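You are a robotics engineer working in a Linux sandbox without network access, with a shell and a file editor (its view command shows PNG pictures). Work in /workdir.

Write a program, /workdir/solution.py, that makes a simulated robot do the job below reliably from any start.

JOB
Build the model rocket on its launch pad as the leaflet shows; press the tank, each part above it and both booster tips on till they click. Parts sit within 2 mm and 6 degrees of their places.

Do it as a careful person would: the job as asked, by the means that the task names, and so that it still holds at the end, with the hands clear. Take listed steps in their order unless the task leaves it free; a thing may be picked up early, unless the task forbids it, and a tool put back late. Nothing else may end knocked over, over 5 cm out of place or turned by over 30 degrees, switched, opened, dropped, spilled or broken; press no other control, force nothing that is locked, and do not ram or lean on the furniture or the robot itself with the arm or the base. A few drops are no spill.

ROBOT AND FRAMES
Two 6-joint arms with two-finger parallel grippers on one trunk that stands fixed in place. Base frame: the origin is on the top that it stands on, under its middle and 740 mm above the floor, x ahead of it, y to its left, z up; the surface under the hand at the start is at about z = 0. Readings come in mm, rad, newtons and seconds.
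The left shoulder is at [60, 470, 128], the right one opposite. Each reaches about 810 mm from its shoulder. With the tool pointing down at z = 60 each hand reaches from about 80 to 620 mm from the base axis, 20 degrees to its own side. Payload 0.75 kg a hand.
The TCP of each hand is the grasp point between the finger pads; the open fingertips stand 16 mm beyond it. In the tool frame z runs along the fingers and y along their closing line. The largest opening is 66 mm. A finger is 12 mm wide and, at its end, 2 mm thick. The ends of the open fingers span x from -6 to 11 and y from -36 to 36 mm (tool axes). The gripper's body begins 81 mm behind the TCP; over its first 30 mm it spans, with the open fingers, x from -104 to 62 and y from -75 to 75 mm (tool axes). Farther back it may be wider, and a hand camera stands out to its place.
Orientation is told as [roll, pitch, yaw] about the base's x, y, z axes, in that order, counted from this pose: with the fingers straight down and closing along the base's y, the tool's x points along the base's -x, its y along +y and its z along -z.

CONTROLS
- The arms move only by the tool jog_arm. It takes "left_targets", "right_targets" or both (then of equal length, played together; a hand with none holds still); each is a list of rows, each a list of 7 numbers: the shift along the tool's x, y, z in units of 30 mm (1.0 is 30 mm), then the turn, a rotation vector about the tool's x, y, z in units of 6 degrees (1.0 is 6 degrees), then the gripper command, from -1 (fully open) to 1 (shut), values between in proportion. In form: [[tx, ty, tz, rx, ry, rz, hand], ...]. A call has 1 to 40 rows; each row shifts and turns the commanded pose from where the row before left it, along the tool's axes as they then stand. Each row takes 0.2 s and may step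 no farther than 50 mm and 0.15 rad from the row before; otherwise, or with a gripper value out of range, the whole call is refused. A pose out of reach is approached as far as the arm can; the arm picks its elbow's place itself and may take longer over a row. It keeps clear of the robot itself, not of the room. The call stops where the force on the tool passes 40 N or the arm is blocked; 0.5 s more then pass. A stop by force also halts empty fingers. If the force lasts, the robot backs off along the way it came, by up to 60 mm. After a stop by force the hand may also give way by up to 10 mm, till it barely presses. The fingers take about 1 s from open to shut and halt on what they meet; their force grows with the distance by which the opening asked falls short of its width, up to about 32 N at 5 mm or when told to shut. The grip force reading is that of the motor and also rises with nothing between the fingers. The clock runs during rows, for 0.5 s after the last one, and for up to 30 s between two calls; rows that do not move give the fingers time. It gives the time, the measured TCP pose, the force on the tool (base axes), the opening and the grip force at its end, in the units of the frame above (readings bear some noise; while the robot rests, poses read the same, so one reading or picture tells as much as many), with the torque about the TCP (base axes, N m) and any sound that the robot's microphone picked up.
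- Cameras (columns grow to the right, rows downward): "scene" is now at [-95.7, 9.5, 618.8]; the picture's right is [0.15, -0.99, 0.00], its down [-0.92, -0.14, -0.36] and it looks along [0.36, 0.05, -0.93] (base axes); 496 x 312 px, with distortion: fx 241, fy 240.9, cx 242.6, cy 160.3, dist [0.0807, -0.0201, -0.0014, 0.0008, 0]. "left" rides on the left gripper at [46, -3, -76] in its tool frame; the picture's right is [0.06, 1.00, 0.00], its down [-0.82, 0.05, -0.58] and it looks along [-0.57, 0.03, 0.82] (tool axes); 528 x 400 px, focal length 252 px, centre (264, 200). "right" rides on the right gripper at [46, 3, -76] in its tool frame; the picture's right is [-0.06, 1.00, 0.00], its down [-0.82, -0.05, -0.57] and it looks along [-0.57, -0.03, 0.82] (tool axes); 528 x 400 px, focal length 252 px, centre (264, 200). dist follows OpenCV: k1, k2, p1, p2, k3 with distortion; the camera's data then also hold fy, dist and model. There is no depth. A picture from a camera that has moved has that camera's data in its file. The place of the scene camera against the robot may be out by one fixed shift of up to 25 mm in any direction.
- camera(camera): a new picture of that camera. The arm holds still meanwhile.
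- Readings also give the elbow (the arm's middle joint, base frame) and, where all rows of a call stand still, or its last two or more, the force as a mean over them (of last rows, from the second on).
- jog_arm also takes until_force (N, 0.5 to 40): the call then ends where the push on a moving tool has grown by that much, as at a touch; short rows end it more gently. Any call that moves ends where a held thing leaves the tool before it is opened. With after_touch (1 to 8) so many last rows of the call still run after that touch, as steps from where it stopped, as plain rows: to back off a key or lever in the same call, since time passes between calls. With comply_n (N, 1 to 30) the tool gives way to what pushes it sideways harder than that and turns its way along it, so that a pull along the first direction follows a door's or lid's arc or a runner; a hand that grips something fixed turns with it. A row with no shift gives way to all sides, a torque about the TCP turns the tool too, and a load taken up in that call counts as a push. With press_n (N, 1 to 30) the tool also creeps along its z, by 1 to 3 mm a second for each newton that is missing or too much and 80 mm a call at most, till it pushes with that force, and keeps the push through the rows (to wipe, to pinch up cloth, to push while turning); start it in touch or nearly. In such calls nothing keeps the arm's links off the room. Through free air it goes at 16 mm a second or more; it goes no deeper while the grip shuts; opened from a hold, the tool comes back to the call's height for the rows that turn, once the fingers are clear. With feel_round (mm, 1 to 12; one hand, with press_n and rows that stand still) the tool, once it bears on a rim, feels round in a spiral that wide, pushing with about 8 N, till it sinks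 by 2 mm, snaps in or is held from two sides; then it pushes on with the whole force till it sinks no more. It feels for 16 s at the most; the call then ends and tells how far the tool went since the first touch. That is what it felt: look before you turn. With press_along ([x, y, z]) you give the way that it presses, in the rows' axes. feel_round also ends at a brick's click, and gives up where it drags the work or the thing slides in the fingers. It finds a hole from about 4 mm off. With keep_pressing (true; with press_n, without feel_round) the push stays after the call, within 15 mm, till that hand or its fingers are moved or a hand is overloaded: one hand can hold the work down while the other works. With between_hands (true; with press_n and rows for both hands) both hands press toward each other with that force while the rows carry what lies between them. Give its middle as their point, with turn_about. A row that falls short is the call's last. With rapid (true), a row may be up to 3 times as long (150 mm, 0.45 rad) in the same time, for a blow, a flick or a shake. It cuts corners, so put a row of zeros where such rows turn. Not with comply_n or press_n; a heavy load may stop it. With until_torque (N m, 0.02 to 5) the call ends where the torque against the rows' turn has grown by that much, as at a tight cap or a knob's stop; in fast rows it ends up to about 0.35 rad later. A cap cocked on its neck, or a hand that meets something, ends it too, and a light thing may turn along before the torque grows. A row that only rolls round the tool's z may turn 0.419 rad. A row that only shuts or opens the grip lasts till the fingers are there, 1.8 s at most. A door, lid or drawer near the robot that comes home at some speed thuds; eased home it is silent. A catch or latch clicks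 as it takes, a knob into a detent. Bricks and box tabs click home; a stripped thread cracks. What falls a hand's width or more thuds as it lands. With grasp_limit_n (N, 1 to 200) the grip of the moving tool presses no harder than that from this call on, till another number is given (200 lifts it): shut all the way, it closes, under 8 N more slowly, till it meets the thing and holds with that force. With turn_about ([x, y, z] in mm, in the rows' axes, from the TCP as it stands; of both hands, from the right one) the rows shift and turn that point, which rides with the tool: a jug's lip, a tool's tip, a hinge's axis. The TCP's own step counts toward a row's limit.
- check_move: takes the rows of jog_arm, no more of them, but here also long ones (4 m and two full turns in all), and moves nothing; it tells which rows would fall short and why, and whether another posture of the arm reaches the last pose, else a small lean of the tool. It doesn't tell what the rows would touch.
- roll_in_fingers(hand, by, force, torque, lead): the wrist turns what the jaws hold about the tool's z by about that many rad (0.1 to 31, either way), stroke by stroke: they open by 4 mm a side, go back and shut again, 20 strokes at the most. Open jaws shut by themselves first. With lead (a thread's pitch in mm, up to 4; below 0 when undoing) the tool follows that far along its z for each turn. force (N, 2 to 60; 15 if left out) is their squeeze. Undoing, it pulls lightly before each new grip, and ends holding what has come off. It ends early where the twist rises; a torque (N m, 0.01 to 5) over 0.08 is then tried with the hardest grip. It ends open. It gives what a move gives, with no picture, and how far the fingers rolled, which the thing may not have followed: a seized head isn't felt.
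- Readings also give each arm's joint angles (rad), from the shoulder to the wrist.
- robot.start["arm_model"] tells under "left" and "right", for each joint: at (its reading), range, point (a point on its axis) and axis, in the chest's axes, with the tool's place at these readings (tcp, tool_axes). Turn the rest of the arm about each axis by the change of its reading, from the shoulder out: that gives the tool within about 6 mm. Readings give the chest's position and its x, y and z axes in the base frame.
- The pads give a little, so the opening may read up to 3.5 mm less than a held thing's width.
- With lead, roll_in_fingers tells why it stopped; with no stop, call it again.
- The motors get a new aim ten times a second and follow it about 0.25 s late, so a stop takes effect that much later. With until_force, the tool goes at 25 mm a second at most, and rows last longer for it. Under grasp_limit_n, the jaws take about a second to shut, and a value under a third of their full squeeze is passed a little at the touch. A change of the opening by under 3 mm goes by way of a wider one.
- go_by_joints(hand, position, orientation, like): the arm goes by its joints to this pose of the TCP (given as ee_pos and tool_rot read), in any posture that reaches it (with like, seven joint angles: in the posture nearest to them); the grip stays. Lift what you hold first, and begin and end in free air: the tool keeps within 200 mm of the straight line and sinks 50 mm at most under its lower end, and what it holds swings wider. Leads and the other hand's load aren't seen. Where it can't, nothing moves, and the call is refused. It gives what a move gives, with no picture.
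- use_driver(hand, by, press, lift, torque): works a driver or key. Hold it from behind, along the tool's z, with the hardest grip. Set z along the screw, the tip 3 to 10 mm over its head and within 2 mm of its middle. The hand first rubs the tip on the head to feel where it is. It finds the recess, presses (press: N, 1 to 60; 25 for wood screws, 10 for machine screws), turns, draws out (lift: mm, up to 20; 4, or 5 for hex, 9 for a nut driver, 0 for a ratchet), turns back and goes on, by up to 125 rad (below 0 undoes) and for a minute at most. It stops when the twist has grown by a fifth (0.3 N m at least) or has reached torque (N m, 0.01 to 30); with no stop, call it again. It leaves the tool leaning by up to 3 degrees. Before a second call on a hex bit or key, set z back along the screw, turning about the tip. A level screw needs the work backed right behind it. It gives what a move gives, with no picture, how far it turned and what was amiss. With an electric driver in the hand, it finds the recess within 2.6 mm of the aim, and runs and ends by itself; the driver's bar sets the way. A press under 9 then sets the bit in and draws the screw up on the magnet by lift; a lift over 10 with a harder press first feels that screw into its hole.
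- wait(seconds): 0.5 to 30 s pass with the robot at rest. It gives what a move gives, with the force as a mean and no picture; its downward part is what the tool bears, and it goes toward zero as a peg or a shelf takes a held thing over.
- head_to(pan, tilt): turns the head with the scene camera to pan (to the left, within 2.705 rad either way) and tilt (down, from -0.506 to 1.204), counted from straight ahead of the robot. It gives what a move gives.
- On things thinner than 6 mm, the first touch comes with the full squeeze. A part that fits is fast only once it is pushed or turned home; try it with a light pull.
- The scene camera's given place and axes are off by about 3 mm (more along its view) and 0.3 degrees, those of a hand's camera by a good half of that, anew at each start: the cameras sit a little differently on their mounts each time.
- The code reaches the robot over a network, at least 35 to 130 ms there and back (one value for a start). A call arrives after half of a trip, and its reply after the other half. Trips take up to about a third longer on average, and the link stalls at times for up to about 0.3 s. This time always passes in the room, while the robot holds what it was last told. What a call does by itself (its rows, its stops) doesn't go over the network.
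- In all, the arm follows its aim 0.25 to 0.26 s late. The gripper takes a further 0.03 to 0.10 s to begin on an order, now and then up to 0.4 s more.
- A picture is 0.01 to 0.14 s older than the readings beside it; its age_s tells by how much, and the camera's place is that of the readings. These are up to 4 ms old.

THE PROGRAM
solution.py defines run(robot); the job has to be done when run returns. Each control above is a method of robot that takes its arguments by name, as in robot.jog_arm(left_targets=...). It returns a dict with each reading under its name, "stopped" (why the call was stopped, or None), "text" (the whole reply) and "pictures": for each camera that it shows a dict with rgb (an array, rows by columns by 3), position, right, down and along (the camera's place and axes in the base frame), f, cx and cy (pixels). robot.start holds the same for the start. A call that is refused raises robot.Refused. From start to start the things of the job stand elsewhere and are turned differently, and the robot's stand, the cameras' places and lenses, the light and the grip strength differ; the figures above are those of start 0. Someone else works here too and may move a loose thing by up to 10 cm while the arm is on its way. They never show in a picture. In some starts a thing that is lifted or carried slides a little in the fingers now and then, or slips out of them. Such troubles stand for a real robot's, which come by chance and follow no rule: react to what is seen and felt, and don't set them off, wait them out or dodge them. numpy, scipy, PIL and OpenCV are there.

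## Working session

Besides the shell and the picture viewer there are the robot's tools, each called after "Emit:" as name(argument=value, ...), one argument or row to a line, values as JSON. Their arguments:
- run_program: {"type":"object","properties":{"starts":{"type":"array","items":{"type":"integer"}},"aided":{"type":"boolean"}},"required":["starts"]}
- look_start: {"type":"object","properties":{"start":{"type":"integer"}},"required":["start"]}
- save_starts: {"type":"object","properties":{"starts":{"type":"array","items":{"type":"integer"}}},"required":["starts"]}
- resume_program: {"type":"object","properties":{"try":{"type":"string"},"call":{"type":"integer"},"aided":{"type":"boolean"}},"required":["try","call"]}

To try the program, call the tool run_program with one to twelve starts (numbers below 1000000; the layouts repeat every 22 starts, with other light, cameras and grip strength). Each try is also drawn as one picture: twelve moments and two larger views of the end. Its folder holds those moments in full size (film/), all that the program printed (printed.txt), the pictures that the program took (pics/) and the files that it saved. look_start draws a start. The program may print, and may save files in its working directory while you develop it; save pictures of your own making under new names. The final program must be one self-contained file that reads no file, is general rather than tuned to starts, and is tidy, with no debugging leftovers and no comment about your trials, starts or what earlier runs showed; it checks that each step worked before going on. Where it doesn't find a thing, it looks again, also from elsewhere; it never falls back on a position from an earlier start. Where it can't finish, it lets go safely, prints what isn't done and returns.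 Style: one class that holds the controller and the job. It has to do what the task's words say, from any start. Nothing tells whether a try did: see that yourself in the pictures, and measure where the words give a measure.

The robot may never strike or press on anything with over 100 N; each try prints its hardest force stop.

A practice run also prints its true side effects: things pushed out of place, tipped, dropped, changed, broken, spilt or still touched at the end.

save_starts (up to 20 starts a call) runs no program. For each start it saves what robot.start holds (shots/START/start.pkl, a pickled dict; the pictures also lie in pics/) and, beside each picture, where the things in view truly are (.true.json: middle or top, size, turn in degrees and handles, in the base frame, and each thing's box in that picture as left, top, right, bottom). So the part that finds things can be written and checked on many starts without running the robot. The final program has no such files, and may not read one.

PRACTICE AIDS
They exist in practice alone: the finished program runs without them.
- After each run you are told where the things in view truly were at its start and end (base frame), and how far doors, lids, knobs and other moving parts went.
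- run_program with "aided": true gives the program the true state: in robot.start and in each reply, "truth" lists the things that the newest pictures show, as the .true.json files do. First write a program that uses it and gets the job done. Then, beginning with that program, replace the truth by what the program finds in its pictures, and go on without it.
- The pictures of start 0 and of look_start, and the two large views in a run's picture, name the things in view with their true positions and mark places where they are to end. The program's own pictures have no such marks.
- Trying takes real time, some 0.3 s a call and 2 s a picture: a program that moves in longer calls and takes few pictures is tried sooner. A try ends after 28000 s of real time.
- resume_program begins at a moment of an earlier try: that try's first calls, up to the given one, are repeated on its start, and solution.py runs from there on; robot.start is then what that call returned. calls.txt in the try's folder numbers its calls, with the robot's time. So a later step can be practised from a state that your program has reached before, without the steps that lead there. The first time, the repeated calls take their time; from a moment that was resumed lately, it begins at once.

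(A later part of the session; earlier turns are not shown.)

```bash
cd /workdir; cat src/g_class2.py
```

```text
    # ------------------------------------------------------------------ keeping track of things

    def add_thing(self, kind, holder=None, place=None):
        """A thing that is yet to be found; a fin has the rack as its holder, and its place there."""
        size = len(self.covariance)
        self.covariance = np.pad(self.covariance, (0, 6))
        self.things.append(Record(kind=kind, shape=SHAPES[kind], part=PARTS.get(kind), slots=slice(size, size + 6),
                                  frame=shift((-1000, 0, 0)), holder=holder, place=place, lost=holder is None,
                                  seen=False, tumbled=False, seat=None, not_at=[]))
        return self.things[-1]

    def looks(self, thing):
        """The shape by which a thing is found."""
        members = [(each.shape, each.place) for each in self.things if each.holder is thing]
        if members:
            return joined([(thing.shape, np.eye(4))] + members)
        return LEAFLET_FOOT if thing.kind == "leaflet" else thing.shape

    def others(self, thing):
        return [each for each in self.things if each is not thing and each.holder is not thing and not each.lost]

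    def place_roughly(self, thing, frame, spread, turn, anchor=slice(0, 0), lever=np.zeros((6, 0))):
        """Forgets a thing's place but for this frame, whose error may follow that of an anchor."""
        thing.frame, thing.lost = frame, False
        self.covariance[thing.slots] = lever @ self.covariance[anchor]
        self.covariance[:, thing.slots] = self.covariance[thing.slots].T.copy()
        self.covariance[thing.slots, thing.slots] = lever @ self.covariance[anchor, anchor] @ lever.T
        self.covariance[thing.slots, thing.slots] += slack(thing, frame)
        self.loosen(thing, (spread, spread, 2.5 if thing.kind == "booster" else 0.4, 0.004, 0.004, turn))
        for each in self.things:
            if each.holder is thing:
                self.place_on(each, thing, each.place)

    def place_on(self, thing, base, place):
        lever = carried_to(base.frame[:3, :3] @ place[:3, 3])
        self.place_roughly(thing, base.frame @ place, 1.5, 0.02, base.slots, lever)

    def loosen(self, thing, spreads):
        self.covariance[thing.slots, thing.slots] += variances(*spreads)

    def relative_jacobian(self, arm, thing):
        """How the filter's errors move a thing as the arm's camera sees it."""
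        tool, jacobian = true_tool(arm, arm.joints)
        result = np.zeros((6, len(self.covariance)))
        result[:, arm.slots] = -carried_to(thing.frame[:3, 3] - tool[:3, 3]) @ jacobian
        result[:, thing.slots] = np.eye(6)
        return result

    def relative_covariance(self, arm, thing):
        jacobian = self.relative_jacobian(arm, thing)
        return jacobian @ self.covariance @ jacobian.T + variances(0.8, 0.8, 0.8, 0.007, 0.007, 0.01)

    def absorb(self, arm, thing, fit):
        """Updates the arms' errors and the things' places with an edge fit."""
        jacobian = self.relative_jacobian(arm, thing)
        lever = carried_to(fit.frame[:3, 3] - apply(fit.frame, thing.shape.middle))
        floor = lever @ variances(0.35, 0.35, 0.5, 0.008, 0.008, 0.008) @ lever.T
        soften = np.linalg.inv(np.eye(6) + fit.information @ floor)
        information = soften @ fit.information
        pull = information @ twist_between(thing.frame, fit.frame) + soften @ fit.pull
        cross = self.covariance @ jacobian.T
        gain = cross @ np.linalg.inv(np.eye(6) + information @ jacobian @ cross)
        change = gain @ pull
        self.covariance -= gain @ information @ cross.T
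        self.covariance = (self.covariance + self.covariance.T) / 2
        self.scene_shift = self.scene_shift + change[SCENE_SLOTS]
        for each in self.arms:
            each.errors = each.errors + change[each.slots]
        for each in self.things:
            each.frame = nudge(each.frame, change[each.slots])
        thing.seen, thing.lost, thing.not_at = True, False, []

    # ------------------------------------------------------------------------- the hand cameras

    def hand_view(self, arm):
        picture = self.call("camera", camera=arm.hand)["pictures"][arm.hand]
        return make_view(picture, self.tool(arm) @ arm.camera)

    def aim_view(self, arm, view, target):
        """Places the view by the newest estimates and lists what may hide the target in it."""
        tool = self.tool(arm)
        view.frame = tool @ arm.camera
        if arm.held:
            arm.held.frame = tool @ arm.grip
        view.blockers = [(fingers_shape(self.width(arm)), tool, 2.0)]
        view.blockers += [(thing.shape, thing.frame, 1.0) for thing in self.others(target)
                          if length(thing.frame[:2, 3] - target.frame[:2, 3]) < 150]

    def locate(self, arm, view, thing, radius=0):
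        """Finds a thing in the view, where it was or within a radius; tells whether that worked."""
        self.aim_view(arm, view, thing)
        shape, covariance, fits = self.looks(thing), self.relative_covariance(arm, thing), []
        if covariance[5, 5] < 0.2 ** 2 or thing.kind in ROUND_KINDS:
            fits.append(best_fit(view, shape, thing.frame, covariance))
        if radius and not any(is_good(view, shape, fit, 0.8 if thing.tumbled else 0.65) for fit in fits):
            wide = covariance + variances(4, 4, 0, 0, 0, 0)
            wide[5], wide[:, 5], wide[5, 5] = 0, 0, 0.12 ** 2
            for start in self.guesses(view, thing, radius):
                fits.append(best_fit(view, shape, start, wide + slack(thing, start)))
                if is_good(view, shape, fits[-1], 0.8):
                    break
        fits = [fit for fit in fits if is_good(view, shape, fit, 0.55)]
        if not fits:
            return False
        best = max(fits, key=lambda fit: fit.score - length(fit.frame[:2, 3] - thing.frame[:2, 3]) / 1500
                   - 0.1 * (thing.seen and not thing.tumbled) * abs(yaw_between(thing.frame, fit.frame)))
        twist = twist_between(thing.frame, best.frame)
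        if length(twist[3:]) > 0.3 or twist[:2] @ np.linalg.solve(covariance[:2, :2], twist[:2]) > 14:
            moved = twist_between(best.expected, best.frame) * (1, 1, 0, 0, 0, 1)
            self.place_roughly(thing, nudge(best.expected, moved), 40, 0.5)
        self.absorb(arm, thing, best)
        return True

    def guesses(self, view, thing, radius):
        """Frames near a thing's last place where the colours suit it, in each way that it may rest."""
        shape, others, (x, y, _) = self.looks(thing), self.others(thing), middle_of(thing)
        masks = without(view, [other for other in others
                               if other.kind not in (thing.kind, "rack", "stand") or other.holder and thing.tumbled])
        masks["black"] = np.maximum(masks["black"], 0.75 * masks["grey"])
        area = (x - radius, x + radius, y - radius, y + radius)
        for rest in all_rests(thing) if thing.tumbled else [thing.frame]:
            turns, frames = turned_frames(24 if thing.kind in SCENE_TURNS or is_fallen(rest) else 1), []
            for score, frame in colour_search(view, masks, shape, [turned @ rest for turned in turns], area):
                centre = apply(frame, shape.middle)
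                taken = any(other.kind == thing.kind and length(middle_of(other) - centre) < 22 for other in others)
                if score > 0.3 and not taken and length(centre[:2] - (x, y)) < 1.4 * radius:
                    frames.append(frame)
            if thing.kind in ("pad", "tail") and not is_fallen(rest):
                yaws = sorted(range(-80, 81, 20), key=abs)
                yield from (frame @ upright(yaw=yaw * DEG) for frame in frames[:1] for yaw in yaws)
            else:
                yield from frames[:8 if is_fallen(rest) else 4]

    def overview(self, arm, thing, distance, yaw):
        """Goes to the least awkward frame from which the camera sees a thing from that far."""
        options = []
        for turn in (0, 0.5, -0.5, 1.2, -1.2):
            for lean in (0, 15, 30, 45, -15):
                axes = rot(UP * (yaw + turn)) @ rot((0, -lean * DEG, 0)) @ TOOL_DOWN
                sight = axes @ rot((0, -25 * DEG, 0)) @ UP
                tool = pose(axes, middle_of(thing) - distance * sight - axes @ arm.camera[:3, 3])
                cost = self.reach_cost(arm, tool, 0) + 2 * abs(turn)
                if cost < np.inf:
                    cost += max(20 - self.clearance(arm, joints_for(arm, tool)[0], arm.opening), 0) ** 2 / 15
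                options.append((cost, tool))
        for cost, tool in sorted(options, key=lambda option: option[0])[:8]:
            route = cost < 15 and self.route(arm, tool)
            if route and route.free:
                self.follow(arm, route.legs)
                return True
        return False

    def find(self, arm, thing, yaw):
        """Looks for a thing from near by, then from higher up and from other sides."""
        for distance, turn in ((210, 0), (310, 0), (270, 1.3), (270, -1.3)):
            target = thing.holder or thing
            if self.overview(arm, target, distance, yaw + turn):
                view = self.hand_view(arm)
                if self.locate(arm, view, target, 130):
                    if target is thing or self.locate(arm, view, thing):
                        return
                    target, thing.holder = thing, None
                target.tumbled = target.part is not None
        target.lost = True
        target.not_at.append(middle_of(target)[:2])
        raise RuntimeError(f"the {target.kind} is not to be seen")

    def calibrate(self, arm):
        """Looks at the pad from three sides, which shows the errors of the arm's joints."""
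        toward = self.rocket.frame[:2, 3] - arm.shoulder[:2]
        self.loosen(self.rocket, (6, 6, 0, 0, 0, 0))
        for turn in (0.0, -1.3, 1.3):
            self.find(arm, self.rocket, np.arctan2(toward[1], toward[0]) + turn)
        arm.calibrated = True
        self.park(arm)

    def check_grip(self, arm, view):
        """Measures how the held part sits in the fingers; tells whether it shows there."""
        thing, tool = arm.held, self.tool(arm)
        self.aim_view(arm, view, thing)
        del view.blockers[1:]
        spread = carried_to(tool[:3, :3] @ (arm.first_grip[:3, 3] - PINCH)) @ np.kron(np.eye(2), tool[:3, :3])
        firm, slid = (best_fit(view, thing.shape, tool @ arm.first_grip, spread @ variances(*spreads) @ spread.T)
                      for spreads in ((1.2, 1.8, 1.2, 0.012, 0.02, 0.03), (4, 1.8, 6, 0.02, 0.15, 0.05)))
        fit = slid if slid.score > firm.score + 0.05 else firm
        if fit.score < 0.5 or fit.matched < 15:
            return False
        thing.frame, arm.grip = fit.frame, inverse(tool) @ fit.frame
        arm.off_centre = np.clip(apply(arm.grip, thing.part.hold)[1], -3, 3)
        if fit is slid:
            arm.first_grip = arm.grip
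        return True

    def refit(self, arm, view, member):
        """Fits one mounted part by itself, as it has some play on its seat."""
        self.aim_view(arm, view, self.rocket)
        view.blockers += [(SHAPES[each.kind], self.rocket.frame @ each.frame, 0.3)
                          for each in self.mounted if each is not member]
        shape = SHAPES[member.kind]
        fit = best_fit(view, shape, self.rocket.frame @ member.frame, variances(0.8, 0.8, 0.3, 0.003, 0.003, 0.02))
        if is_good(view, shape, fit, 0.55):
            frame = inverse(self.rocket.frame) @ fit.frame
            member.frame = upright(*frame[:2, 3], member.seat[2, 3], yaw_between(np.eye(4), frame))

    # ------------------------------------------------------------------------- the scene camera

    def scene_view(self):
        """A picture of the scene camera, with all but the table masked out."""
        picture = self.call("camera", camera="scene")["pictures"]["scene"]
        view = make_view(picture, shift(self.scene_shift) @ camera_frame(picture))
        masks = colour_masks(view)
        table = cv2.erode((masks["table"] > 0.5).astype(np.uint8), np.ones((5, 5)))
        on_table = np.zeros(table.shape, np.float32)
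        fill_outline(on_table, cv2.findNonZero(table), 1)
        for mask in masks.values():
            mask *= cv2.dilate(on_table, np.ones((5, 5)))
        return view

    def survey(self):
        """Parks the arms, and finds with the scene camera what is lost or has left its place."""
        for arm in self.arms:
            self.park(arm)
        view = self.scene_view()
        changed = changes(view, self.scene or view)
        vacated = changed & (colour_masks(view)["table"] > 0.5)
        for thing in self.things:
            covered = covered_by(view, [thing])
            if thing.lost or not thing.holder and (vacated & covered).sum() > 0.3 * covered.sum():
                self.seek(view, thing, 1 - 0.4 * ~changed if self.scene else 1)
        self.scene = view

    def seek(self, view, thing, weights):
        """Places a thing where the scene camera shows it, or else where a hand is to look next."""
        shape, last = self.looks(thing), middle_of(thing)[:2]
        rest = upright(yaw=yaw_between(np.eye(4), thing.frame))
        rests = [upright(yaw=turn * DEG) @ rest for turn in SCENE_TURNS.get(thing.kind, (0,))]
        found = colour_search(view, without(view, self.others(thing), weights), shape, rests, TABLE_AREA)
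        if thing.lost:
            frames = [frame for score, frame in found[:3 * len(rests)] if score > 0.15]
            frames += [shift((x, y, 0)) @ rest for x, y in ([] if thing.seat is None else [last]) + SWEEP]
            frames = [frame for frame in frames
                      if all(length(apply(frame, shape.middle)[:2] - place) > 50 for place in thing.not_at)]
        else:
            frames = [frame for score, frame in found[:1]
                      if score > 0.4 and 20 < length(apply(frame, shape.middle)[:2] - last) < 140]
        for frame in frames[:1]:
            sight = frame[:3, 3] - view.frame[:3, 3]
            lever = np.zeros((6, 3))
            lever[:2] = np.c_[np.eye(2), -sight[:2] / sight[2]]
            self.place_roughly(thing, frame, 7, 0.08 if thing.kind in ("rack", "tank") else 0.5, SCENE_SLOTS, lever)
```

```bash
cd /workdir; cat dev/harness.py dev/t_sight.py dev/calls.py dev/show.py; ls runs | tail -30
```

```text
# ======== dev harness (not part of the final program)
import pickle as _pk, time as _time, traceback as _tb, copy as _copy, os as _os
np.set_printoptions(suppress=True, linewidth=200, precision=2)
_LOG = []; _N = [0]; _F = open("trace.txt", "w", buffering=1); _T = [0.0]
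def note(*a): print(f"[{_N[0]} t{_T[0]:.0f}]", *a, file=_F)
_print = print
def print(*a, **k):
    if "file" in k: return _print(*a, **k)
    note(*a)
    if not str(a[0]).startswith(" "): _print(*a)
class _Proxy:
    def __init__(s, r): s._r = r; s.start = r.start; s.Refused = r.Refused
    def __getattr__(s, name):
        def f(**k):
            try: o = getattr(s._r, name)(**k)
            except s._r.Refused as e:
                _N[0] += 1; note("REFUSED", name, str(e)[:300]); raise
            _N[0] += 1; _T[0] = o.get("time", _T[0])
            if name == "check_move":
                if "fall short" in o["text"]: note("  check_move", o["text"][:200])
                return o
            d = dict(o)
            if "pictures" in d: d["pictures"] = {c: {**p, "rgb": cv2.imencode(".png", p["rgb"])[1]} for c, p in d["pictures"].items()}
            _LOG.append(("call", _N[0], name, k, d))
            extra = [l for l in o["text"].split("\n") if any(w in l for w in ("heard", "out of reach", "stopp", "left the", "slip"))]
            if o.get("truth") and name == "camera":
                _LOG.append(("truth", _N[0], o["truth"]))
                if k["camera"] == "scene":
                    for t in o["truth"]:
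                        if t.get("tilt", 0) > 3: note("   TRUTH", t["name"], t["centre"], "tilt", t["tilt"], "yaw", t["yaw"])
            if o.get("stopped") or extra: note("!", name, o.get("stopped"), [l[:250] for l in extra])
            return o
        return f
_C = []; _is_good = is_good; _best_fit = best_fit
def best_fit(view, shape, expected, covariance):
    fit = _best_fit(view, shape, expected, covariance)
    _C.append(f"{fit.score:.2f}/{fit.matched:.0f}/{colour_share(view, shape, fit.frame):.2f}"); return fit
def _deg(T): return np.r_[T[:3, 3], rotvec(T[:3, :3]) / DEG].round(1)
class _Dev(RocketBuilder):
    def _rec(s, what, arm, view, thing, ok, **k):
        _LOG.append(("fit", _N[0], what, dict(kind=thing.kind, mounted=[(m.kind, m.frame.copy()) for m in s.mounted], frame=thing.frame.copy(), cam=s.tool(arm) @ arm.camera, tool=s.tool(arm), hand=arm.hand, width=s.width(arm), ok=ok, joints=arm.joints, errors=arm.errors, fit=s.__dict__.get("_fit"), cam0=view.frame.copy(), held=None if arm.held is None else (arm.held.kind, arm.grip.copy()), **k)))
    def absorb(s, arm, thing, fit):
        s._fit = fit; s._inn = twist_between(thing.frame, fit.frame) * [1, 1, 1, 1 / DEG, 1 / DEG, 1 / DEG]
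        RocketBuilder.absorb(s, arm, thing, fit)
    def locate(s, arm, view, thing, *a, **k):
        _C.clear(); s._inn = None; t = _time.process_time(); before = thing.frame
        ok = RocketBuilder.locate(s, arm, view, thing, *a, **k)
        note("  locate", arm.hand[0], thing.kind, ok, middle_of(thing).round(1), "tilt %.0f az %.0f yaw %.0f" % (np.arccos(min(thing.frame[2, 2], 1)) / DEG, np.arctan2(thing.frame[1, 2], thing.frame[0, 2]) / DEG * is_fallen(thing.frame), yaw_between(np.eye(4), thing.frame) / DEG), "moved %.1f" % length(thing.frame[:3, 3] - before[:3, 3]), "inn", None if s._inn is None else s._inn.round(1), *(_C[:5] if len(_C) < 6 else [c[2:4] for c in _C]), "best %.2f" % s._fit.score if ok else "", "%.1fs" % (_time.process_time() - t))
        s._rec("locate", arm, view, thing, ok); return ok
    def check_grip(s, arm, view, *a, **k):
        _C.clear(); thing = arm.held; g = arm.grip
        ok = RocketBuilder.check_grip(s, arm, view, *a, **k)
        h = PARTS[thing.kind].hold
        note("  grip", thing.kind, ok, "w", s.width(arm), "hold", (apply(arm.grip, h) - PINCH).round(1), "axis", (arm.grip[:2, 2] / DEG).round(1), "chg", (apply(arm.grip, (0, 0, 0)) - apply(g, (0, 0, 0))).round(1), (rotvec(arm.grip[:3, :3] @ g[:3, :3].T) / DEG).round(1), *_C)
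        s._rec("grip", arm, view, thing, ok); return ok
    def settle(s, arm, target, tolerance, point=PINCH):
        n = _N[0]; r = RocketBuilder.settle(s, arm, target, tolerance, point)
        note("  settle", tolerance, _N[0] - n, (apply(s.tool(arm), point) - apply(target, point)).round(1), "bias", (arm.bias * 1000).round()); return r
    def height_over(s, arm, seat):
        m = s.miss(arm, s.tool_over(arm, seat, 0), arm.grip[:3, 3])
        if s.__dict__.get("_last") != _N[0]: note("  ins", arm.held.kind, arm.push, m.round(1), (twist_between(s.tool_over(arm, seat, 0), s.tool(arm))[3:] / DEG).round(1), s.readings[f"{arm.hand}_wrist_force"])
        s._last = _N[0]; return RocketBuilder.height_over(s, arm, seat)
    def enter(s, arm, seat, aside):
        note(" enter", arm.held.kind, aside); s._seat = seat; return RocketBuilder.enter(s, arm, seat, aside)
    def click_home(s, arm, seat):
        r = RocketBuilder.click_home(s, arm, seat); note(" click", arm.held.kind, r, "%.1f" % s.height_over(arm, seat)); return r
    def slide_home(s, arm, seat):
        r = RocketBuilder.slide_home(s, arm, seat); note(" slide", arm.held.kind, r, "%.1f" % s.height_over(arm, seat)); return r
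    def inspect(s, arm, thing, seat):
        try: return RocketBuilder.inspect(s, arm, thing, seat)
        finally: note(" inspect", thing.kind, (twist_between(s.rocket.frame @ seat, thing.frame) * [1, 1, 1, 1 / DEG, 1 / DEG, 1 / DEG]).round(1))
    def seek(s, view, thing, *a):
        lost, b = thing.lost, middle_of(thing); RocketBuilder.seek(s, view, thing, *a)
        note(" seek", thing.kind, "lost" if lost else "vacated", b.round(), "->", middle_of(thing).round(), "yaw %.0f" % (yaw_between(np.eye(4), thing.frame) / DEG))
    def set_down(s, arm):
        note(" set_down", arm.held.kind); return RocketBuilder.set_down(s, arm)
    def free_spot(s, arm):
        r = landing(arm.held.part, arm.held.shape, arm.grip); note(" landing tilt %.0f lean %.0f" % (np.arccos(min(r[2, 2], 1)) / DEG, np.arctan2(-arm.grip[0, 2], -arm.grip[2, 2]) / DEG)); return RocketBuilder.free_spot(s, arm)
    def plan(s, kind, *a, **k):
        t = _time.process_time(); p = RocketBuilder.plan(s, kind, *a, **k)
        if p.cost < np.inf: note("plan", kind, p.arm.hand, "cost %.1f" % p.cost, "at", p.thing.frame[:3, 3].round(), "lean", round(np.arctan2(-p.grasp[2, 0], -p.grasp[2, 2]) / DEG), "regrip" * p.regrip, "%.1fs" % (_time.process_time() - t))
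        else: note("plan", kind, "inf")
        return p
    def _dump(s):
        st = {k: v for k, v in s.__dict__.items() if k not in ("robot", "readings", "setbacks") and not k.startswith("_")}
        if s.scene: st["scene"] = Record(image=s.scene.image.astype(np.float16))
        _pk.dump(st, open(f"state_{_N[0]}.pkl", "wb"))
    def survey(s):
        if not any(a.held for a in s.arms) and s.__dict__.get("_dumped") != _N[0]: s._dump()
        s._dumped = _N[0]; return RocketBuilder.survey(s)
    def mount(s, kind, *a, **k):
        note("==== step", len(s.mounted), kind, "cpu %.0f" % _time.process_time())
        return RocketBuilder.mount(s, kind, *a, **k)
def run(robot):
    cv2.setNumThreads(1); r = _Proxy(robot)
    if RESUME:
        b = _Dev.__new__(_Dev); b.__dict__.update(_pk.load(open(f"/workdir/runs/{RESUME[0]}/state_{RESUME[1]}.pkl", "rb"))); b.robot = r; b.setbacks = (RuntimeError, ValueError, cv2.error, r.Refused); _N[0] = RESUME[1]
        b.readings = {}
        for e in _pk.load(open(f"/workdir/runs/{RESUME[0]}/log.pkl", "rb")):
            if e[0] == "call" and e[1] <= RESUME[1]: b.readings.update(e[4])
        _LOG.append(("call", _N[0], "resume", {}, {k: v for k, v in b.readings.items() if k != "pictures"}))
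        if b.scene: b.scene.image = b.scene.image.astype(np.float32)
        for t in b.things: t.part = PARTS.get(t.kind)
        for t in b.things: t.shape = joined([(SHAPES["pad"], np.eye(4))] + [(SHAPES[m.kind], m.frame) for m in b.mounted]) if t is b.rocket and b.mounted else SHAPES[t.kind]
    else: b = _Dev(r)
    try:
        if RESUME:
            all(b.mount(k) for k in [k for k, p in PARTS.items() for _ in p.seats][len(b.mounted):]); [b.withdraw(a) for a in b.arms]
        else: b.build()
    except Exception: note(_tb.format_exc()); _print(_tb.format_exc()[-150:])
    finally:
        note("errors", *[(a.errors * np.r_[np.full(12, 1 / DEG), 1, 1, 1, np.full(3, 1 / DEG)]).round(1) for a in b.arms], "cpu %.0f" % _time.process_time())
        _pk.dump(_LOG, open("log.pkl", "wb"))
from util import *
rows=[]
for f in sorted(glob.glob('/workdir/runs/0[12][157]_*/log.pkl')):
    if '011_' in f: continue
    try: log=pickle.load(open(f,'rb'))
    except Exception as e: print(f,e); continue
    for e in log:
        if e[0]=='fit' and e[2]=='locate' and e[3]['kind']=='pad' and e[3]['held']:
            r=e[3]; H=max([35]+[m[1][2,3]+SHAPES[m[0]].height for m in r['mounted']])
            l=apply(inverse(r['cam']),apply(r['frame'],UP*H)); g=r['held'][1]
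            foot=apply(inverse(r['frame']),(r['tool']@g)[:3,3])
            rows.append((f.split('/')[3],e[1],r['held'][0],-l[1]/l[2],l[0]/l[2],r['ok'],r['fit'].matched if r['ok'] else 0,np.arctan2(-g[0,2],-g[2,2])/DEG,length(foot[:2])))
pickle.dump(rows,open('/tmp/sight.pkl','wb'))
for k in PARTS:
    R=[r for r in rows if r[2]==k]; out=''
    for lo,hi in ((-1,.3),(.3,.45),(.45,.55),(.55,.62),(.62,.7),(.7,.8),(.8,5)):
        q=[r for r in R if lo<=r[3]<hi]
        out+=f" | {lo}: "+(f"{sum(r[5] for r in q)}/{len(q)} m{np.median([r[6] for r in q]):.0f}" if q else '-')
    print(k,out)
# calls.py RUN a b : prints calls a..b
import pickle,sys,glob,numpy as np
np.set_printoptions(suppress=True,precision=2,linewidth=200)
log=pickle.load(open(glob.glob(f'/workdir/runs/{sys.argv[1]}/log.pkl')[0],'rb'))
a,b=int(sys.argv[2]),int(sys.argv[3])
for e in log:
    if e[0]=='call' and a<=e[1]<=b:
        k,d=e[3],e[4]
        h='left' if 'left_targets' in k or k.get('hand')=='left' or k.get('camera')=='left' else 'right'
        rows=k.get(h+'_targets')
        print(e[1],e[2],h,len(rows) if rows else '', 't',d.get('time'),d.get(h+'_ee_pos'),'F',d.get(h+'_wrist_force'),'w',d.get(h+'_grip_width'),d.get(h+'_gripper_force'),np.array(d.get(h+'_joint angles',[])))
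        if '-t' in sys.argv: print(d['text'])
# show.py RUN n1 n2 ... : pictures of these calls with the fitted models drawn
from util import *
def load(run):
    return pickle.load(open(glob.glob(f'/workdir/runs/{run}*/log.pkl')[0],'rb'))
def picture(log,n):
    for e in log:
        if e[0]=='call' and e[1]==n and e[4].get('pictures'):
            c=e[3].get('camera') or list(e[4]['pictures'])[0]
            p=dict(e[4]['pictures'][c]); p['rgb']=cv2.imdecode(p['rgb'],1); return p
def shape_of(d):
    if d['kind']=='pad': return joined([(SHAPES['pad'],np.eye(4))]+[(SHAPES[m[0]],m[1]) for m in d['mounted']])
    return SHAPES[d['kind']]
if __name__=='__main__':
    args=[a for a in sys.argv[2:] if a[0]!='-']; flags=[a for a in sys.argv[2:] if a[0]=='-']
    ims=[];labs=[]; run=sys.argv[1]; log=load(run)
    for a in args:
        if ':' in a: run,a=a.split(':'); log=load(run)
        n=int(a); p=picture(log,n); fits=[e[3] for e in log if e[0]=='fit' and e[1]==n]
        v=make_view(p,fits[-1]['cam'] if fits else camera_frame(p)); v.image=p['rgb'].astype(np.float32)
        items=[(shape_of(d),d['frame']) for d in fits]
        if fits: v.blockers=[(fingers_shape(fits[-1]['width']),fits[-1]['tool'],0)]
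        h,w=v.image.shape[:2]
        if '-raw' in flags or not items: im=np.ascontiguousarray(p['rgb'][::-1,::-1,::-1]) if fits else p['rgb'][...,::-1]
        else: im=draw(v,items,box=None if '-z' in flags else (0,0,w,h),z=4 if '-z' in flags else 2)
        ims.append(im); labs.append(f"{n} "+' '.join(f"{d['kind']}:{d['ok']}" for d in fits))
    cols=1 if len(ims)==1 else 2 if len(ims)<=4 else 3 if len(ims)<=9 else 4
    tile(ims,'/workdir/pics/show.png',cols,{1:1056,2:700,3:528,4:400}[cols],labs)
017_start31
017_start32
017_start33
017_start36
017_start39
017_start40
017_start41
017_start48
017_start50
018_start0
018_start3
018_start7
019_start12
019_start3
019_start7
020_start12
020_start16
020_start7
021_start45
021_start47
021_start52
021_start53
021_start56
021_start57
021_start58
021_start59
021_start60
021_start66
021_start70
021_start72
```

```bash
cd /workdir; grep -n "" runs/021_start47/trace.txt | awk -F'[][ ]' '{print}' | sed -n 1,400p | awk '/==== step 1 /,/==== step 5 /' | cut -c1-200 | head -170
```

```text
42:[52 t76] ==== step 1 fin cpu 14
43:[55 t82] plan fin left cost 0.4 at [157. 305.   5.] lean 0  1.3s
44:[58 t88]   locate l pad True [138.3   5.6  43.9] tilt 0 az -0 yaw -90 moved 4.5 inn [ 5.1 11.   3.5  1.   1.2  2.2] 0.79/488/1.00 best 0.79 0.4s
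45:[61 t93]   locate l pad True [137.9   6.2  43.9] tilt 0 az -0 yaw -90 moved 0.6 inn [-1.2  1.6 -0.4  0.3  0.5  0.2] 0.81/493/1.00 best 0.81 0.4s
46:[64 t99]   locate l pad True [138.1   5.   44. ] tilt 0 az -0 yaw -90 moved 1.1 inn [ 0.7 -0.5  1.1  0.2  0.1 -0. ] 0.82/501/1.00 best 0.82 0.4s
47:[66 t105] plan fin left cost 0.3 at [157. 305.   5.] lean 0  1.1s
48:[69 t110]   locate l rack True [163.3 243.3   2.5] tilt 0 az -0 yaw -2 moved 19.8 inn [-19.5   9.   -1.1   0.6   0.2  -2.1] 0.78/525/0.96 best 0.78 0.4s
49:[69 t110]   locate l fin True [166.3 311.9  32. ] tilt 0 az -0 yaw -3 moved 0.2 inn [ 0.4  0.5 -0.2  0.5 -0.2 -0.8] 0.85/80/1.00 best 0.85 0.1s
50:[73 t114]   locate l fin True [167.4 311.7  32.1] tilt 0 az -0 yaw -2 moved 1.1 inn [ 0.4 -0.8 -0.  -0.1 -0.1  0.6] 0.89/133/1.00 best 0.89 0.3s
51:[74 t116]   settle 2.5 1 [ 0.2 -0.3 -0.9] bias [ 1.  0. -2. -2.  4.  7.]
52:[75 t117]   settle 1.5 1 [-0.1 -1.3  0.1] bias [ 4. -1. -1. -2.  6.  7.]
53:[76 t117]   locate l fin True [167.4 311.6  32.1] tilt 0 az -0 yaw -2 moved 0.2 inn [-0.3 -0.2  0.2 -0.1  0.1  0.1] 0.84/136/1.00 best 0.84 0.3s
54:[82 t126]   grip fin True w 3.9 hold [ 0.4 -1.4 -1.7] axis [-0.1 -0. ] chg [ 0.5 -1.4 -0.8] [0.1 0.3 0.3] 0.89/78/1.00 0.89/78/1.00
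55:[82 t126]   locate l pad True [140.   3.  44.] tilt 0 az 0 yaw -90 moved 0.2 inn [-1.1  0.  -0.4  0.2  0.4  0.1] 0.84/155/1.00 best 0.84 0.2s
56:[84 t129]   settle 1.5 1 [ 0.1  0.9 -0.6] bias [ 0.  1. -3. -0.  1.  1.]
57:[85 t129]   grip fin True w 3.9 hold [ 0.4 -1.4 -1. ] axis [-0.4  0.1] chg [ 0.1 -0.   0.5] [ 0.1  0.3 -0.1] 0.84/71/1.00 0.83/71/1.00
58:[85 t129]   locate l pad True [139.7   2.9  43.9] tilt 0 az 0 yaw -90 moved 0.3 inn [ 0.3 -1.   0.8 -0.1  0.1  0.1] 0.80/166/1.00 best 0.80 0.2s
59:[85 t129]  enter fin [0. 0. 0.]
60:[86 t131]   settle 0.8 1 [-0.1 -0.1 -0.1] bias [-0. -1. -1.  0. -1.  1.]
61:[87 t132]   ins fin 0 [ 0.1 -1.1 55.3] [-0.1 -0.   0.1] [2.5, -11.9, 1.8]
62:[88 t133]   ins fin 0 [ 0.  -0.7 55.1] [-0.1 -0.   0.1] [4.6, -15.9, 1.2]
63:[89 t134]   ins fin 0 [ 0.   0.8 52.5] [ 0.1  0.1 -0.1] [3.4, -16.5, 0.2]
64:[90 t135]   ins fin 0 [-0.9  0.4 51. ] [ 0.  -0.1 -0.1] [0.4, 3.3, 1.2]
65:[91 t136]   ins fin 0 [-0.9  0.1 43.3] [-0.1 -0.2 -0.1] [1.4, -2.2, 3.5]
66:[94 t140]   ins fin 0 [-1.3  0.9  0.1] [-0.  -0.2 -0.2] [-1.1, -0.1, -1.4]
67:[94 t140]  slide fin True 0.1
68:[99 t145]   locate l pad True [139.2   3.1  43.9] tilt 0 az 0 yaw -90 moved 0.5 inn [-0.7  0.3 -0.5  0.1  0.1  0. ] 0.74/149/1.00 best 0.74 0.3s
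69:[99 t145]   locate l fin True [168.5 -26.5  49.4] tilt 1 az 0 yaw -44 moved 1.1 inn [-1.1 -0.4  0.5 -0.4  0.9  0.7] 0.90/65/1.00 best 0.90 0.1s
70:[99 t145]  inspect fin [-0.9 -0.3  0.4 -0.3  0.7  0.6]
71:[99 t145] ==== step 2 fin cpu 24
72:[102 t151] plan fin left cost 0.5 at [137. 175.   5.] lean 0  0.7s
73:[105 t156]   locate l rack True [164.  243.    2.5] tilt 0 az -0 yaw -2 moved 0.2 inn [ 0.1 -0.2 -0.8  0.2  0.8  0.2] 0.77/394/0.95 best 0.77 0.4s
74:[105 t156]   locate l fin True [162.4 173.2  31.9] tilt 0 az -0 yaw -2 moved 1.0 inn [ 0.7 -1.   0.2 -0.   0.   0.3] 0.90/20/1.00 best 0.90 0.1s
75:[109 t160]   locate l fin True [161.5 172.2  32.1] tilt 0 az -0 yaw -3 moved 1.1 inn [-2.1  0.6  0.1 -0.1 -0.4 -0.5] 0.89/124/0.99 best 0.89 0.2s
76:[110 t162]   settle 2.5 1 [-0.3  0.4  1.4] bias [ 0.  3.  0.  0. -2.  2.]
77:[111 t163]   settle 1.5 1 [ 0.2 -0.4  0.4] bias [ 2.  1.  3. -3. -5.  3.]
78:[112 t163]   locate l fin True [161.6 171.9  32.2] tilt 0 az -0 yaw -3 moved 0.3 inn [-0.4  0.4  0.5  0.1 -0.3 -0.1] 0.88/127/1.00 best 0.88 0.3s
79:[118 t173]   grip fin True w 4.1 hold [ 0.5 -1.4 -0.8] axis [-0.1  0.1] chg [ 0.2  0.2 -0.1] [-0.1  0.1  0.4] 0.86/77/1.00 0.86/77/1.00
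80:[118 t173]   locate l pad True [140.1   2.4  43.9] tilt 0 az 0 yaw -90 moved 0.1 inn [ 0.4 -0.4  0.5 -0.3 -0.2 -0.3] 0.82/204/1.00 best 0.82 0.2s
81:[121 t177]   settle 1.5 2 [ 0.4 -0.2 -1.5] bias [-0.  2. -2. -0.  4. -1.]
82:[122 t177]   grip fin True w 4.1 hold [ 0.5 -1.4 -0.9] axis [0.1 0.2] chg [-0.1 -0.1 -0.1] [ 0.1 -0.1  0. ] 0.86/76/1.00 0.85/76/1.00
83:[122 t177]   locate l pad True [140.2   2.5  43.9] tilt 0 az 0 yaw -90 moved 0.1 inn [ 0.2 -0.1  0.  -0.2 -0.  -0.1] 0.84/238/1.00 best 0.84 0.1s
84:[122 t177]  enter fin [0. 0. 0.]
85:[123 t179]   settle 0.8 1 [-0.2  0.2 -0.5] bias [-0.  3. -3.  0.  5. -2.]
86:[124 t180]   ins fin 0 [-0.2  0.7 54.7] [ 0.1  0.1 -0.1] [1.2, -1.6, 3.6]
87:[125 t181]   ins fin 0 [ 0.2  1.2 52.1] [ 0.5 -0.1 -0.2] [-0.7, 3.3, 2.2]
88:[126 t182]   ins fin 0 [-0.5 -0.1 52.4] [-0.   0.1  0.2] [2.2, -16.4, 0.8]
89:[127 t183]   ins fin 0 [ 0.2 -0.4 49.9] [-0.3 -0.1 -0.1] [1.4, -13.9, 0.9]
90:[128 t184]   ins fin 0 [-0.3 -1.2 44.1] [-0.4 -0.1 -0.1] [0.2, -1.0, 4.3]
91:[131 t188]   ins fin 0 [-0.7  0.6  0.2] [-0.1 -0.  -0. ] [-1.0, 9.1, -2.1]
92:[131 t188]  slide fin True 0.2
93:[136 t194]   locate l pad True [139.9   2.6  43.9] tilt 0 az 0 yaw -91 moved 0.3 inn [-0.3 -0.  -0.3 -0.2 -0.1 -0.6] 0.79/232/1.00 best 0.79 0.3s
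94:[136 t194]   locate l fin True [110.  -26.5  49. ] tilt 0 az -0 yaw -135 moved 0.4 inn [ 0.1  0.5  0.1  0.5 -0.3  0.7] 0.90/65/1.00 best 0.90 0.1s
95:[136 t194]  inspect fin [ 0.1  0.4  0.1  0.4 -0.2  0.6]
96:[136 t194] ==== step 3 fin cpu 29
97:[139 t201] plan fin left cost 0.6 at [139. 220.   5.] lean -10  0.3s
98:[142 t206]   locate l rack True [164.6 241.6   2.5] tilt 0 az -0 yaw -3 moved 0.3 inn [ 0.2  1.1 -0.5  0.3  0.7  0. ] 0.77/372/0.95 best 0.77 0.4s
99:[142 t206]   locate l fin True [164.5 218.3  32. ] tilt 0 az -0 yaw -3 moved 0.6 inn [ 0.7 -0.2 -0.2 -0.  -0.3 -0.2] 0.77/127/1.00 best 0.77 0.1s
100:[146 t210]   locate l fin True [164.4 218.2  32. ] tilt 0 az -0 yaw -3 moved 0.1 inn [ 0.  -0.3 -0.5 -0.4 -0.7  0.2] 0.85/131/1.00 best 0.85 0.2s
101:[147 t211]   settle 2.5 1 [-0.2 -0.9  1.1] bias [ 1.  2.  0.  0.  1. -1.]
102:[148 t213]   settle 1.5 1 [-0.1  0.1  0.3] bias [ 1.  2.  1. -2. -0.  1.]
103:[149 t213]   locate l fin True [164.4 218.1  32. ] tilt 0 az -0 yaw -3 moved 0.2 inn [-0.8  0.4  0.  -0.1  0.3 -0.1] 0.83/124/0.96 best 0.83 0.3s
104:[155 t220]   grip fin True w 3.7 hold [ 0.2 -1.3 -0.9] axis [ 9.7 -0.2] chg [ 0.5  0.2 -0.8] [-0.2  0.2 -0. ] 0.84/71/0.91 0.85/73/0.91
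105:[155 t220]   locate l pad True [140.7   3.   44. ] tilt 0 az 0 yaw -91 moved 0.6 inn [ 1.6 -0.4  0.4 -0.1 -0.  -0.1] 0.81/283/1.00 best 0.81 0.2s
106:[157 t223]   settle 1.5 1 [-0.8 -0.1  0.4] bias [ 0.  2. -2.  0.  3.  2.]
107:[158 t223]   grip fin True w 3.7 hold [-0.5 -1.5 -1.9] axis [12.   0.1] chg [-2.2 -0.3 -0.3] [ 0.2 -2.4  0.2] 0.82/73/0.90 0.88/80/1.00
108:[158 t223]   locate l pad True [140.7   2.9  44. ] tilt 0 az 0 yaw -91 moved 0.1 inn [-0.2 -0.3 -0.1 -0.  -0.1 -0.1] 0.80/269/1.00 best 0.80 0.2s
109:[158 t223]  enter fin [0. 0. 0.]
110:[160 t226]   settle 0.8 2 [ 0.4 -0.2  0.3] bias [-1.  1. -0. -1.  2. -2.]
111:[161 t227]   ins fin 0 [ 0.3 -0.3 57.4] [-0.3  0.1  0.2] [0.8, -0.5, 3.5]
112:[162 t228]   ins fin 0 [ 0.2 -0.1 53.6] [ 0.1 -0.1 -0.1] [-0.9, 5.6, 2.9]
113:[163 t229]   ins fin 0 [ 0.  -0.5 53.7] [-0.  -0.1 -0.2] [0.0, 1.1, 6.0]
114:[164 t230]   ins fin 0 [-0.1 -1.5 53.7] [-0.4  0.1  0.1] [1.9, -3.9, 9.1]
115:[165 t231]   ins fin 6 [-0.  -1.7 53.7] [-0.4  0.1  0.2] [2.0, -6.5, 6.4]
116:[166 t232]   ins fin 0 [ 0.  -0.2 52.8] [-0.2  0.   0.2] [0.1, -1.9, 6.3]
117:[166 t232]  slide fin False 52.8
118:[170 t236]   settle 1.5 2 [-0.7  0.7 -0.2] bias [ 0.  1. -4.  3. -2. -3.]
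119:[171 t236]   grip fin True w 3.7 hold [-1.6 -1.5 -2.4] axis [12.7  0.4] chg [-1.4 -0.2 -0.3] [ 0.3 -0.7 -0. ] 0.88/81/1.00 0.88/81/1.00
120:[171 t236]   locate l pad True [140.6   2.7  43.9] tilt 0 az 0 yaw -90 moved 0.3 inn [-0.1 -0.3 -0.2  0.   0.1  0.7] 0.80/277/0.99 best 0.80 0.2s
121:[171 t236]  enter fin [0. 0. 0.]
122:[173 t239]   settle 0.8 2 [0.1 0.2 1.1] bias [ 1.  1.  0. -2. -1.  0.]
123:[174 t240]   ins fin 0 [ 0.6 -0.9 56.5] [-0.4 -0.   0.1] [-1.0, -0.9, 4.3]
124:[175 t241]   ins fin 0 [ 0.1  0.1 54.5] [0.  0.1 0. ] [-0.7, 2.2, 0.9]
125:[176 t242]   ins fin 0 [ 1.1  0.8 53. ] [-0.  -0.2 -0. ] [1.2, -1.4, 3.2]
126:[177 t243]   ins fin 0 [ 1.   0.8 53. ] [-0.  -0.2 -0. ] [-0.2, 1.7, 4.5]
127:[178 t244]   ins fin 0 [ 0.9  0.7 53. ] [-0.  -0.2 -0. ] [0.7, 3.6, 5.3]
128:[179 t245]   ins fin 6 [ 0.8  1.2 53. ] [ 0.1 -0.   0. ] [-1.3, 3.6, 2.1]
129:[180 t246]   ins fin 0 [ 0.7  1.5 52.9] [ 0.3 -0.1  0. ] [-1.4, 4.6, 6.2]
130:[180 t246]  slide fin False 52.9
131:[183 t249]   settle 1.5 1 [-0.9 -1.   0.6] bias [ 2.  0.  1. -0.  1.  1.]
132:[184 t249]   grip fin True w 3.7 hold [-1.6 -1.6 -2.6] axis [12.7  0.4] chg [-0.  -0.  -0.2] [-0.  -0.1  0.2] 0.89/83/1.00 0.89/84/1.00
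133:[184 t249]   locate l pad True [141.    2.9  43.9] tilt 0 az 0 yaw -90 moved 0.4 inn [ 0.4  0.5 -0.8  0.2  0.1  0.8] 0.80/286/0.99 best 0.80 0.2s
134:[184 t249]  enter fin [1.8 0.  0. ]
135:[189 t255]   settle 0.8 5 [-0.3  1.1 -0.9] bias [ 1.  1. -2.  2.  1. -3.]
136:[190 t256]   ins fin 0 [ 2.2 -0.7 56.6] [-0.  -0.1  0.1] [-1.5, 7.8, -0.1]
137:[191 t257]   ins fin 0 [ 2.3 -0.4 54.9] [ 0.1 -0.1 -0.1] [-0.3, -1.8, 3.7]
138:[192 t258]   ins fin 0 [ 1.7 -0.8 53.2] [-0.2  0.2 -0.2] [0.9, -4.4, 6.1]
139:[193 t259]   ins fin 0 [ 2.  -1.1 53.1] [-0.3  0.1  0. ] [3.6, -4.4, 8.4]
140:[194 t260]   ins fin 6 [ 2.1 -0.9 53. ] [-0.2  0.2  0.4] [0.5, -3.9, 3.2]
141:[195 t261]   ins fin 0 [ 2.1 -0.3 52.9] [-0.   0.   0.3] [1.6, -7.5, 8.5]
142:[195 t261]  slide fin False 52.9
143:[198 t264]   settle 1.5 1 [-0.2  0.9 -0.2] bias [ 2.  1. -0. -4. -2.  6.]
144:[199 t264]   grip fin True w 3.7 hold [-2.1 -1.6 -2.8] axis [13.1  0.4] chg [-0.7  0.  -0.1] [-0.  -0.3  0.1] 0.87/82/1.00 0.87/82/1.00
145:[199 t264]   locate l pad True [141.    2.8  43.9] tilt 0 az 0 yaw -90 moved 0.2 inn [-0.1 -0.2  0.1  0.   0.1 -0.1] 0.81/279/0.99 best 0.81 0.2s
146:[199 t264]  enter fin [-1.8  0.   0. ]
147:[204 t270]   settle 0.8 5 [ 0.3 -1.2  2.2] bias [-4.  5. -0. -4.  2.  2.]
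148:[205 t271]   ins fin 0 [-3.   0.4 56.3] [ 0.1  0.1 -0.1] [-0.4, 1.8, 3.8]
149:[206 t272]   ins fin 0 [-1.4  1.2 54.5] [ 0.3  0.2 -0.1] [-0.7, 4.9, 4.0]
150:[207 t273]   ins fin 0 [-0.7  0.9 54.3] [0.1 0.1 0.1] [5.1, -4.3, 4.5]
151:[208 t274]   ins fin 0 [-0.3  0.9 53.7] [ 0.  -0.1  0.2] [4.7, -3.6, 7.1]
152:[209 t275]   ins fin 0 [-0.1  0.5 53.7] [-0.2 -0.1  0.2] [4.0, 0.0, 10.8]
153:[210 t276]   ins fin 0 [ 0.2  0.2 52.9] [-0.1 -0.2  0.1] [0.9, 8.3, 5.2]
154:[211 t277]   ins fin 0 [ 0.3 -0.  52.8] [-0.2 -0.3  0.1] [1.9, 7.9, 7.8]
155:[212 t278]   ins fin 6 [ 0.3  0.4 52.6] [-0.1 -0.2  0. ] [0.5, 4.3, 6.2]
156:[213 t279]   ins fin 0 [ 0.4  0.5 52.5] [-0.  -0.3  0.1] [3.7, 0.2, 10.2]
157:[214 t280]   ins fin 0 [ 0.9 -0.4 52.1] [-0.3 -0.3 -0.1] [3.4, 5.9, 14.8]
158:[214 t280]  slide fin False 52.1
159:[217 t283]   settle 1.5 1 [ 0.4  1.2 -0.2] bias [ 0.  0.  0. -3. -3.  3.]
160:[218 t283]   grip fin True w 3.7 hold [-3.4 -1.8 -3.4] axis [13.9  0.5] chg [-1.8 -0.1 -0.4] [ 0.1 -0.8  0.3] 0.86/75/1.00 0.87/76/1.00
161:[218 t283]   locate l pad True [140.5   2.3  43.9] tilt 0 az 0 yaw -91 moved 0.7 inn [-0.6 -0.4 -0.2  0.2  0.  -1.1] 0.79/275/0.99 best 0.79 0.2s
162:[218 t283]  enter fin [0.  1.8 0. ]
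163:[223 t289]   settle 0.8 5 [-1.2  0.6 -1.2] bias [-4.  2. -3. -4. -1.  4.]
164:[224 t290]   ins fin 0 [-0.2  0.8 57.7] [-0.3 -0.1 -0.3] [2.0, -5.5, -3.3]
165:[225 t291]   ins fin 0 [-0.2  1.6 57.3] [-0.1 -0.  -0.2] [0.5, -2.2, 0.0]
166:[226 t292]   ins fin 0 [ 1.1  1.3 55.1] [-0.1 -0.   0. ] [1.2, 1.0, 6.0]
167:[227 t293]   ins fin 0 [ 1.2  1.6 53.8] [0.  0.  0.4] [1.3, -0.4, 4.0]
168:[228 t294]   ins fin 0 [ 1.4  2.  52.4] [-0.1 -0.   0.1] [3.1, -2.7, 7.0]
169:[229 t295]   ins fin 0 [ 1.7  1.8 52.3] [-0.2 -0.1  0.2] [4.7, -3.4, 8.8]
170:[230 t296]   ins fin 6 [ 2.1  3.1 51.7] [ 0.1 -0.   0.1] [-0.1, 1.7, 1.4]
171:[231 t297]   ins fin 0 [ 2.1  3.2 51.6] [ 0.1 -0.   0.1] [2.9, -2.5, 6.2]
172:[232 t298]   ins fin 0 [ 2.6  2.9 50.5] [-0.3 -0.1  0.2] [3.7, -1.3, 11.8]
173:[232 t298]  slide fin False 50.5
174:[235 t301]   settle 1.5 1 [ 0.2  1.2 -0.3] bias [-1.  1. -1. -0. -1.  3.]
175:[236 t301]   grip fin True w 3.7 hold [-5.1 -1.6 -5.4] axis [15.3  0.4] chg [-2.6  0.1 -1.5] [-0.  -1.5 -0.4] 0.64/56/1.00 0.78/70/1.00
176:[236 t301]   locate l pad True [140.7   2.3  44. ] tilt 0 az 0 yaw -90 moved 0.1 inn [0.1 0.2 0.3 0.2 0.  1.2] 0.76/276/1.00 best 0.76 0.2s
177:[236 t301]  enter fin [-0.  -1.8  0. ]
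178:[241 t307]   settle 0.8 5 [0.7 0.2 0.6] bias [-15.   2.   2.  -6.   2.  -2.]
179:[242 t308]   ins fin 0 [ 2.5 -3.  56.9] [-0.5 -0.4  0.3] [4.0, -0.1, 4.5]
180:[243 t309]   ins fin 0 [ 3.1 -1.6 55.9] [-0.2 -0.2  0.3] [2.8, 4.0, 3.8]
181:[244 t310]   ins fin 0 [ 3.2 -1.2 55.7] [-0.  -0.2  0.3] [2.7, 7.1, 3.8]
182:[245 t311]   ins fin 0 [ 3.2 -1.1 55.6] [-0.  -0.2  0.3] [2.7, 4.7, 6.0]
183:[246 t312]   ins fin 0 [ 3.3 -1.2 55.5] [-0.  -0.1  0.5] [3.8, 3.6, 7.1]
184:[247 t313]   ins fin 0 [ 3.8 -1.9 55.1] [-0.1 -0.1  0.4] [4.8, 2.3, 9.1]
185:[248 t314]   ins fin 6 [ 3.8 -0.  55. ] [ 0.3 -0.   0.4] [1.4, 4.7, 1.8]
186:[249 t315]   ins fin 0 [ 3.9  0.3 54.8] [ 0.4 -0.   0.4] [4.3, -3.0, 8.1]
187:[249 t315]  slide fin False 54.8
188:[251 t317]  set_down fin
189:[252 t317]   grip fin True w 4.1 hold [-6.2 -1.6 -5.8] axis [16.   0.9] chg [-1.5 -0.3 -0.2] [ 0.5 -0.7  0. ] 0.71/68/1.00 0.75/71/1.00
190:[252 t317]  landing tilt 0 lean -16
191:[259 t333]   settle 2 3 [-0.7  1.   2.6] bias [  1.  13.   5.  -0. -12.   0.]
192:[265 t341] Setback: the fin does not go on.
193:[268 t346] plan fin left cost 0.9 at [227. 113.   0.] lean -20  0.4s
194:[271 t350]   locate l fin True [237.5  96.4  26.9] tilt 0 az 0 yaw -60 moved 5.6 inn [-2.1  6.6 -1.3  0.   0.1  0.2] 0.90/150/1.00 best 0.90 0.2s
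195:[275 t355]   locate l fin True [237.3  96.4  26.9] tilt 0 az 0 yaw -60 moved 0.2 inn [-0.2 -0.  -0.6  0.   0.1 -0.1] 0.86/114/1.00 best 0.86 0.3s
196:[276 t356]   settle 2.5 1 [0.6 0.9 0. ] bias [-1.  1. -1. -1. -0. -2.]
197:[278 t358]   settle 1.5 2 [-0.1  1.  -1. ] bias [-0. -1. -2.  3. -2. -2.]
198:[279 t358]   locate l fin True [237.1  96.5  26.8] tilt 0 az 0 yaw -60 moved 0.2 inn [-0.5 -0.4 -0.6 -0.1  0.1 -0.2] 0.87/108/1.00 best 0.87 0.3s
199:[287 t368]   grip fin True w 4.0 hold [ 0.1 -1.3 -0.8] axis [19.6 -0. ] chg [0.1 0.3 0.1] [ 0.1  0.1 -0.1] 0.86/78/1.00 0.85/78/1.00
200:[287 t368]   locate l pad True [140.7   2.7  44.1] tilt 0 az 0 yaw -90 moved 0.7 inn [-0.2  0.7  1.5 -0.2  0.2 -0.3] 0.83/358/1.00 best 0.83 0.3s
201:[289 t372]   settle 1.5 1 [ 0.2 -0.2  1.4] bias [ 2.  1.  2. -5. -2.  1.]
202:[290 t372]   grip fin True w 4.0 hold [ 0.1 -1.3 -0.8] axis [19.7  0.1] chg [-0.1 -0.1  0. ] [ 0.1 -0.1 -0. ] 0.85/79/1.00 0.85/79/1.00
203:[290 t372]   locate l pad True [140.8   2.8  44.1] tilt 0 az 0 yaw -90 moved 0.1 inn [ 0.2  0.1  0.2  0.   0.  -0.2] 0.84/336/0.99 best 0.84 0.2s
204:[290 t372]  enter fin [0. 0. 0.]
205:[291 t373]   settle 0.8 1 [ 0.7 -0.3  0.2] bias [ 1.  3.  0. -4.  2.  4.]
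206:[292 t374]   ins fin 0 [-0.3 -0.8 56.2] [-0.3  0.1 -0.1] [-0.5, 0.1, 3.5]
207:[293 t375]   ins fin 0 [ 0.7 -0.  53. ] [-0.1 -0.   0.1] [1.2, -1.4, 4.0]
208:[294 t376]   ins fin 0 [-0.2  0.9 50.2] [0.1 0.  0.2] [-1.7, 4.4, 2.0]
209:[295 t378]   ins fin 0 [-0.   0.1 47.9] [0.4 0.1 0.1] [-4.4, 9.0, -2.0]
210:[296 t378]   ins fin 0 [-0.3  0.6 44.2] [ 0.4  0.1 -0.3] [0.4, -0.8, 4.2]
211:[299 t382]   ins fin 0 [-0.9  0.4  1.2] [ 0.3  0.  -0.4] [2.8, -5.5, -0.5]
```

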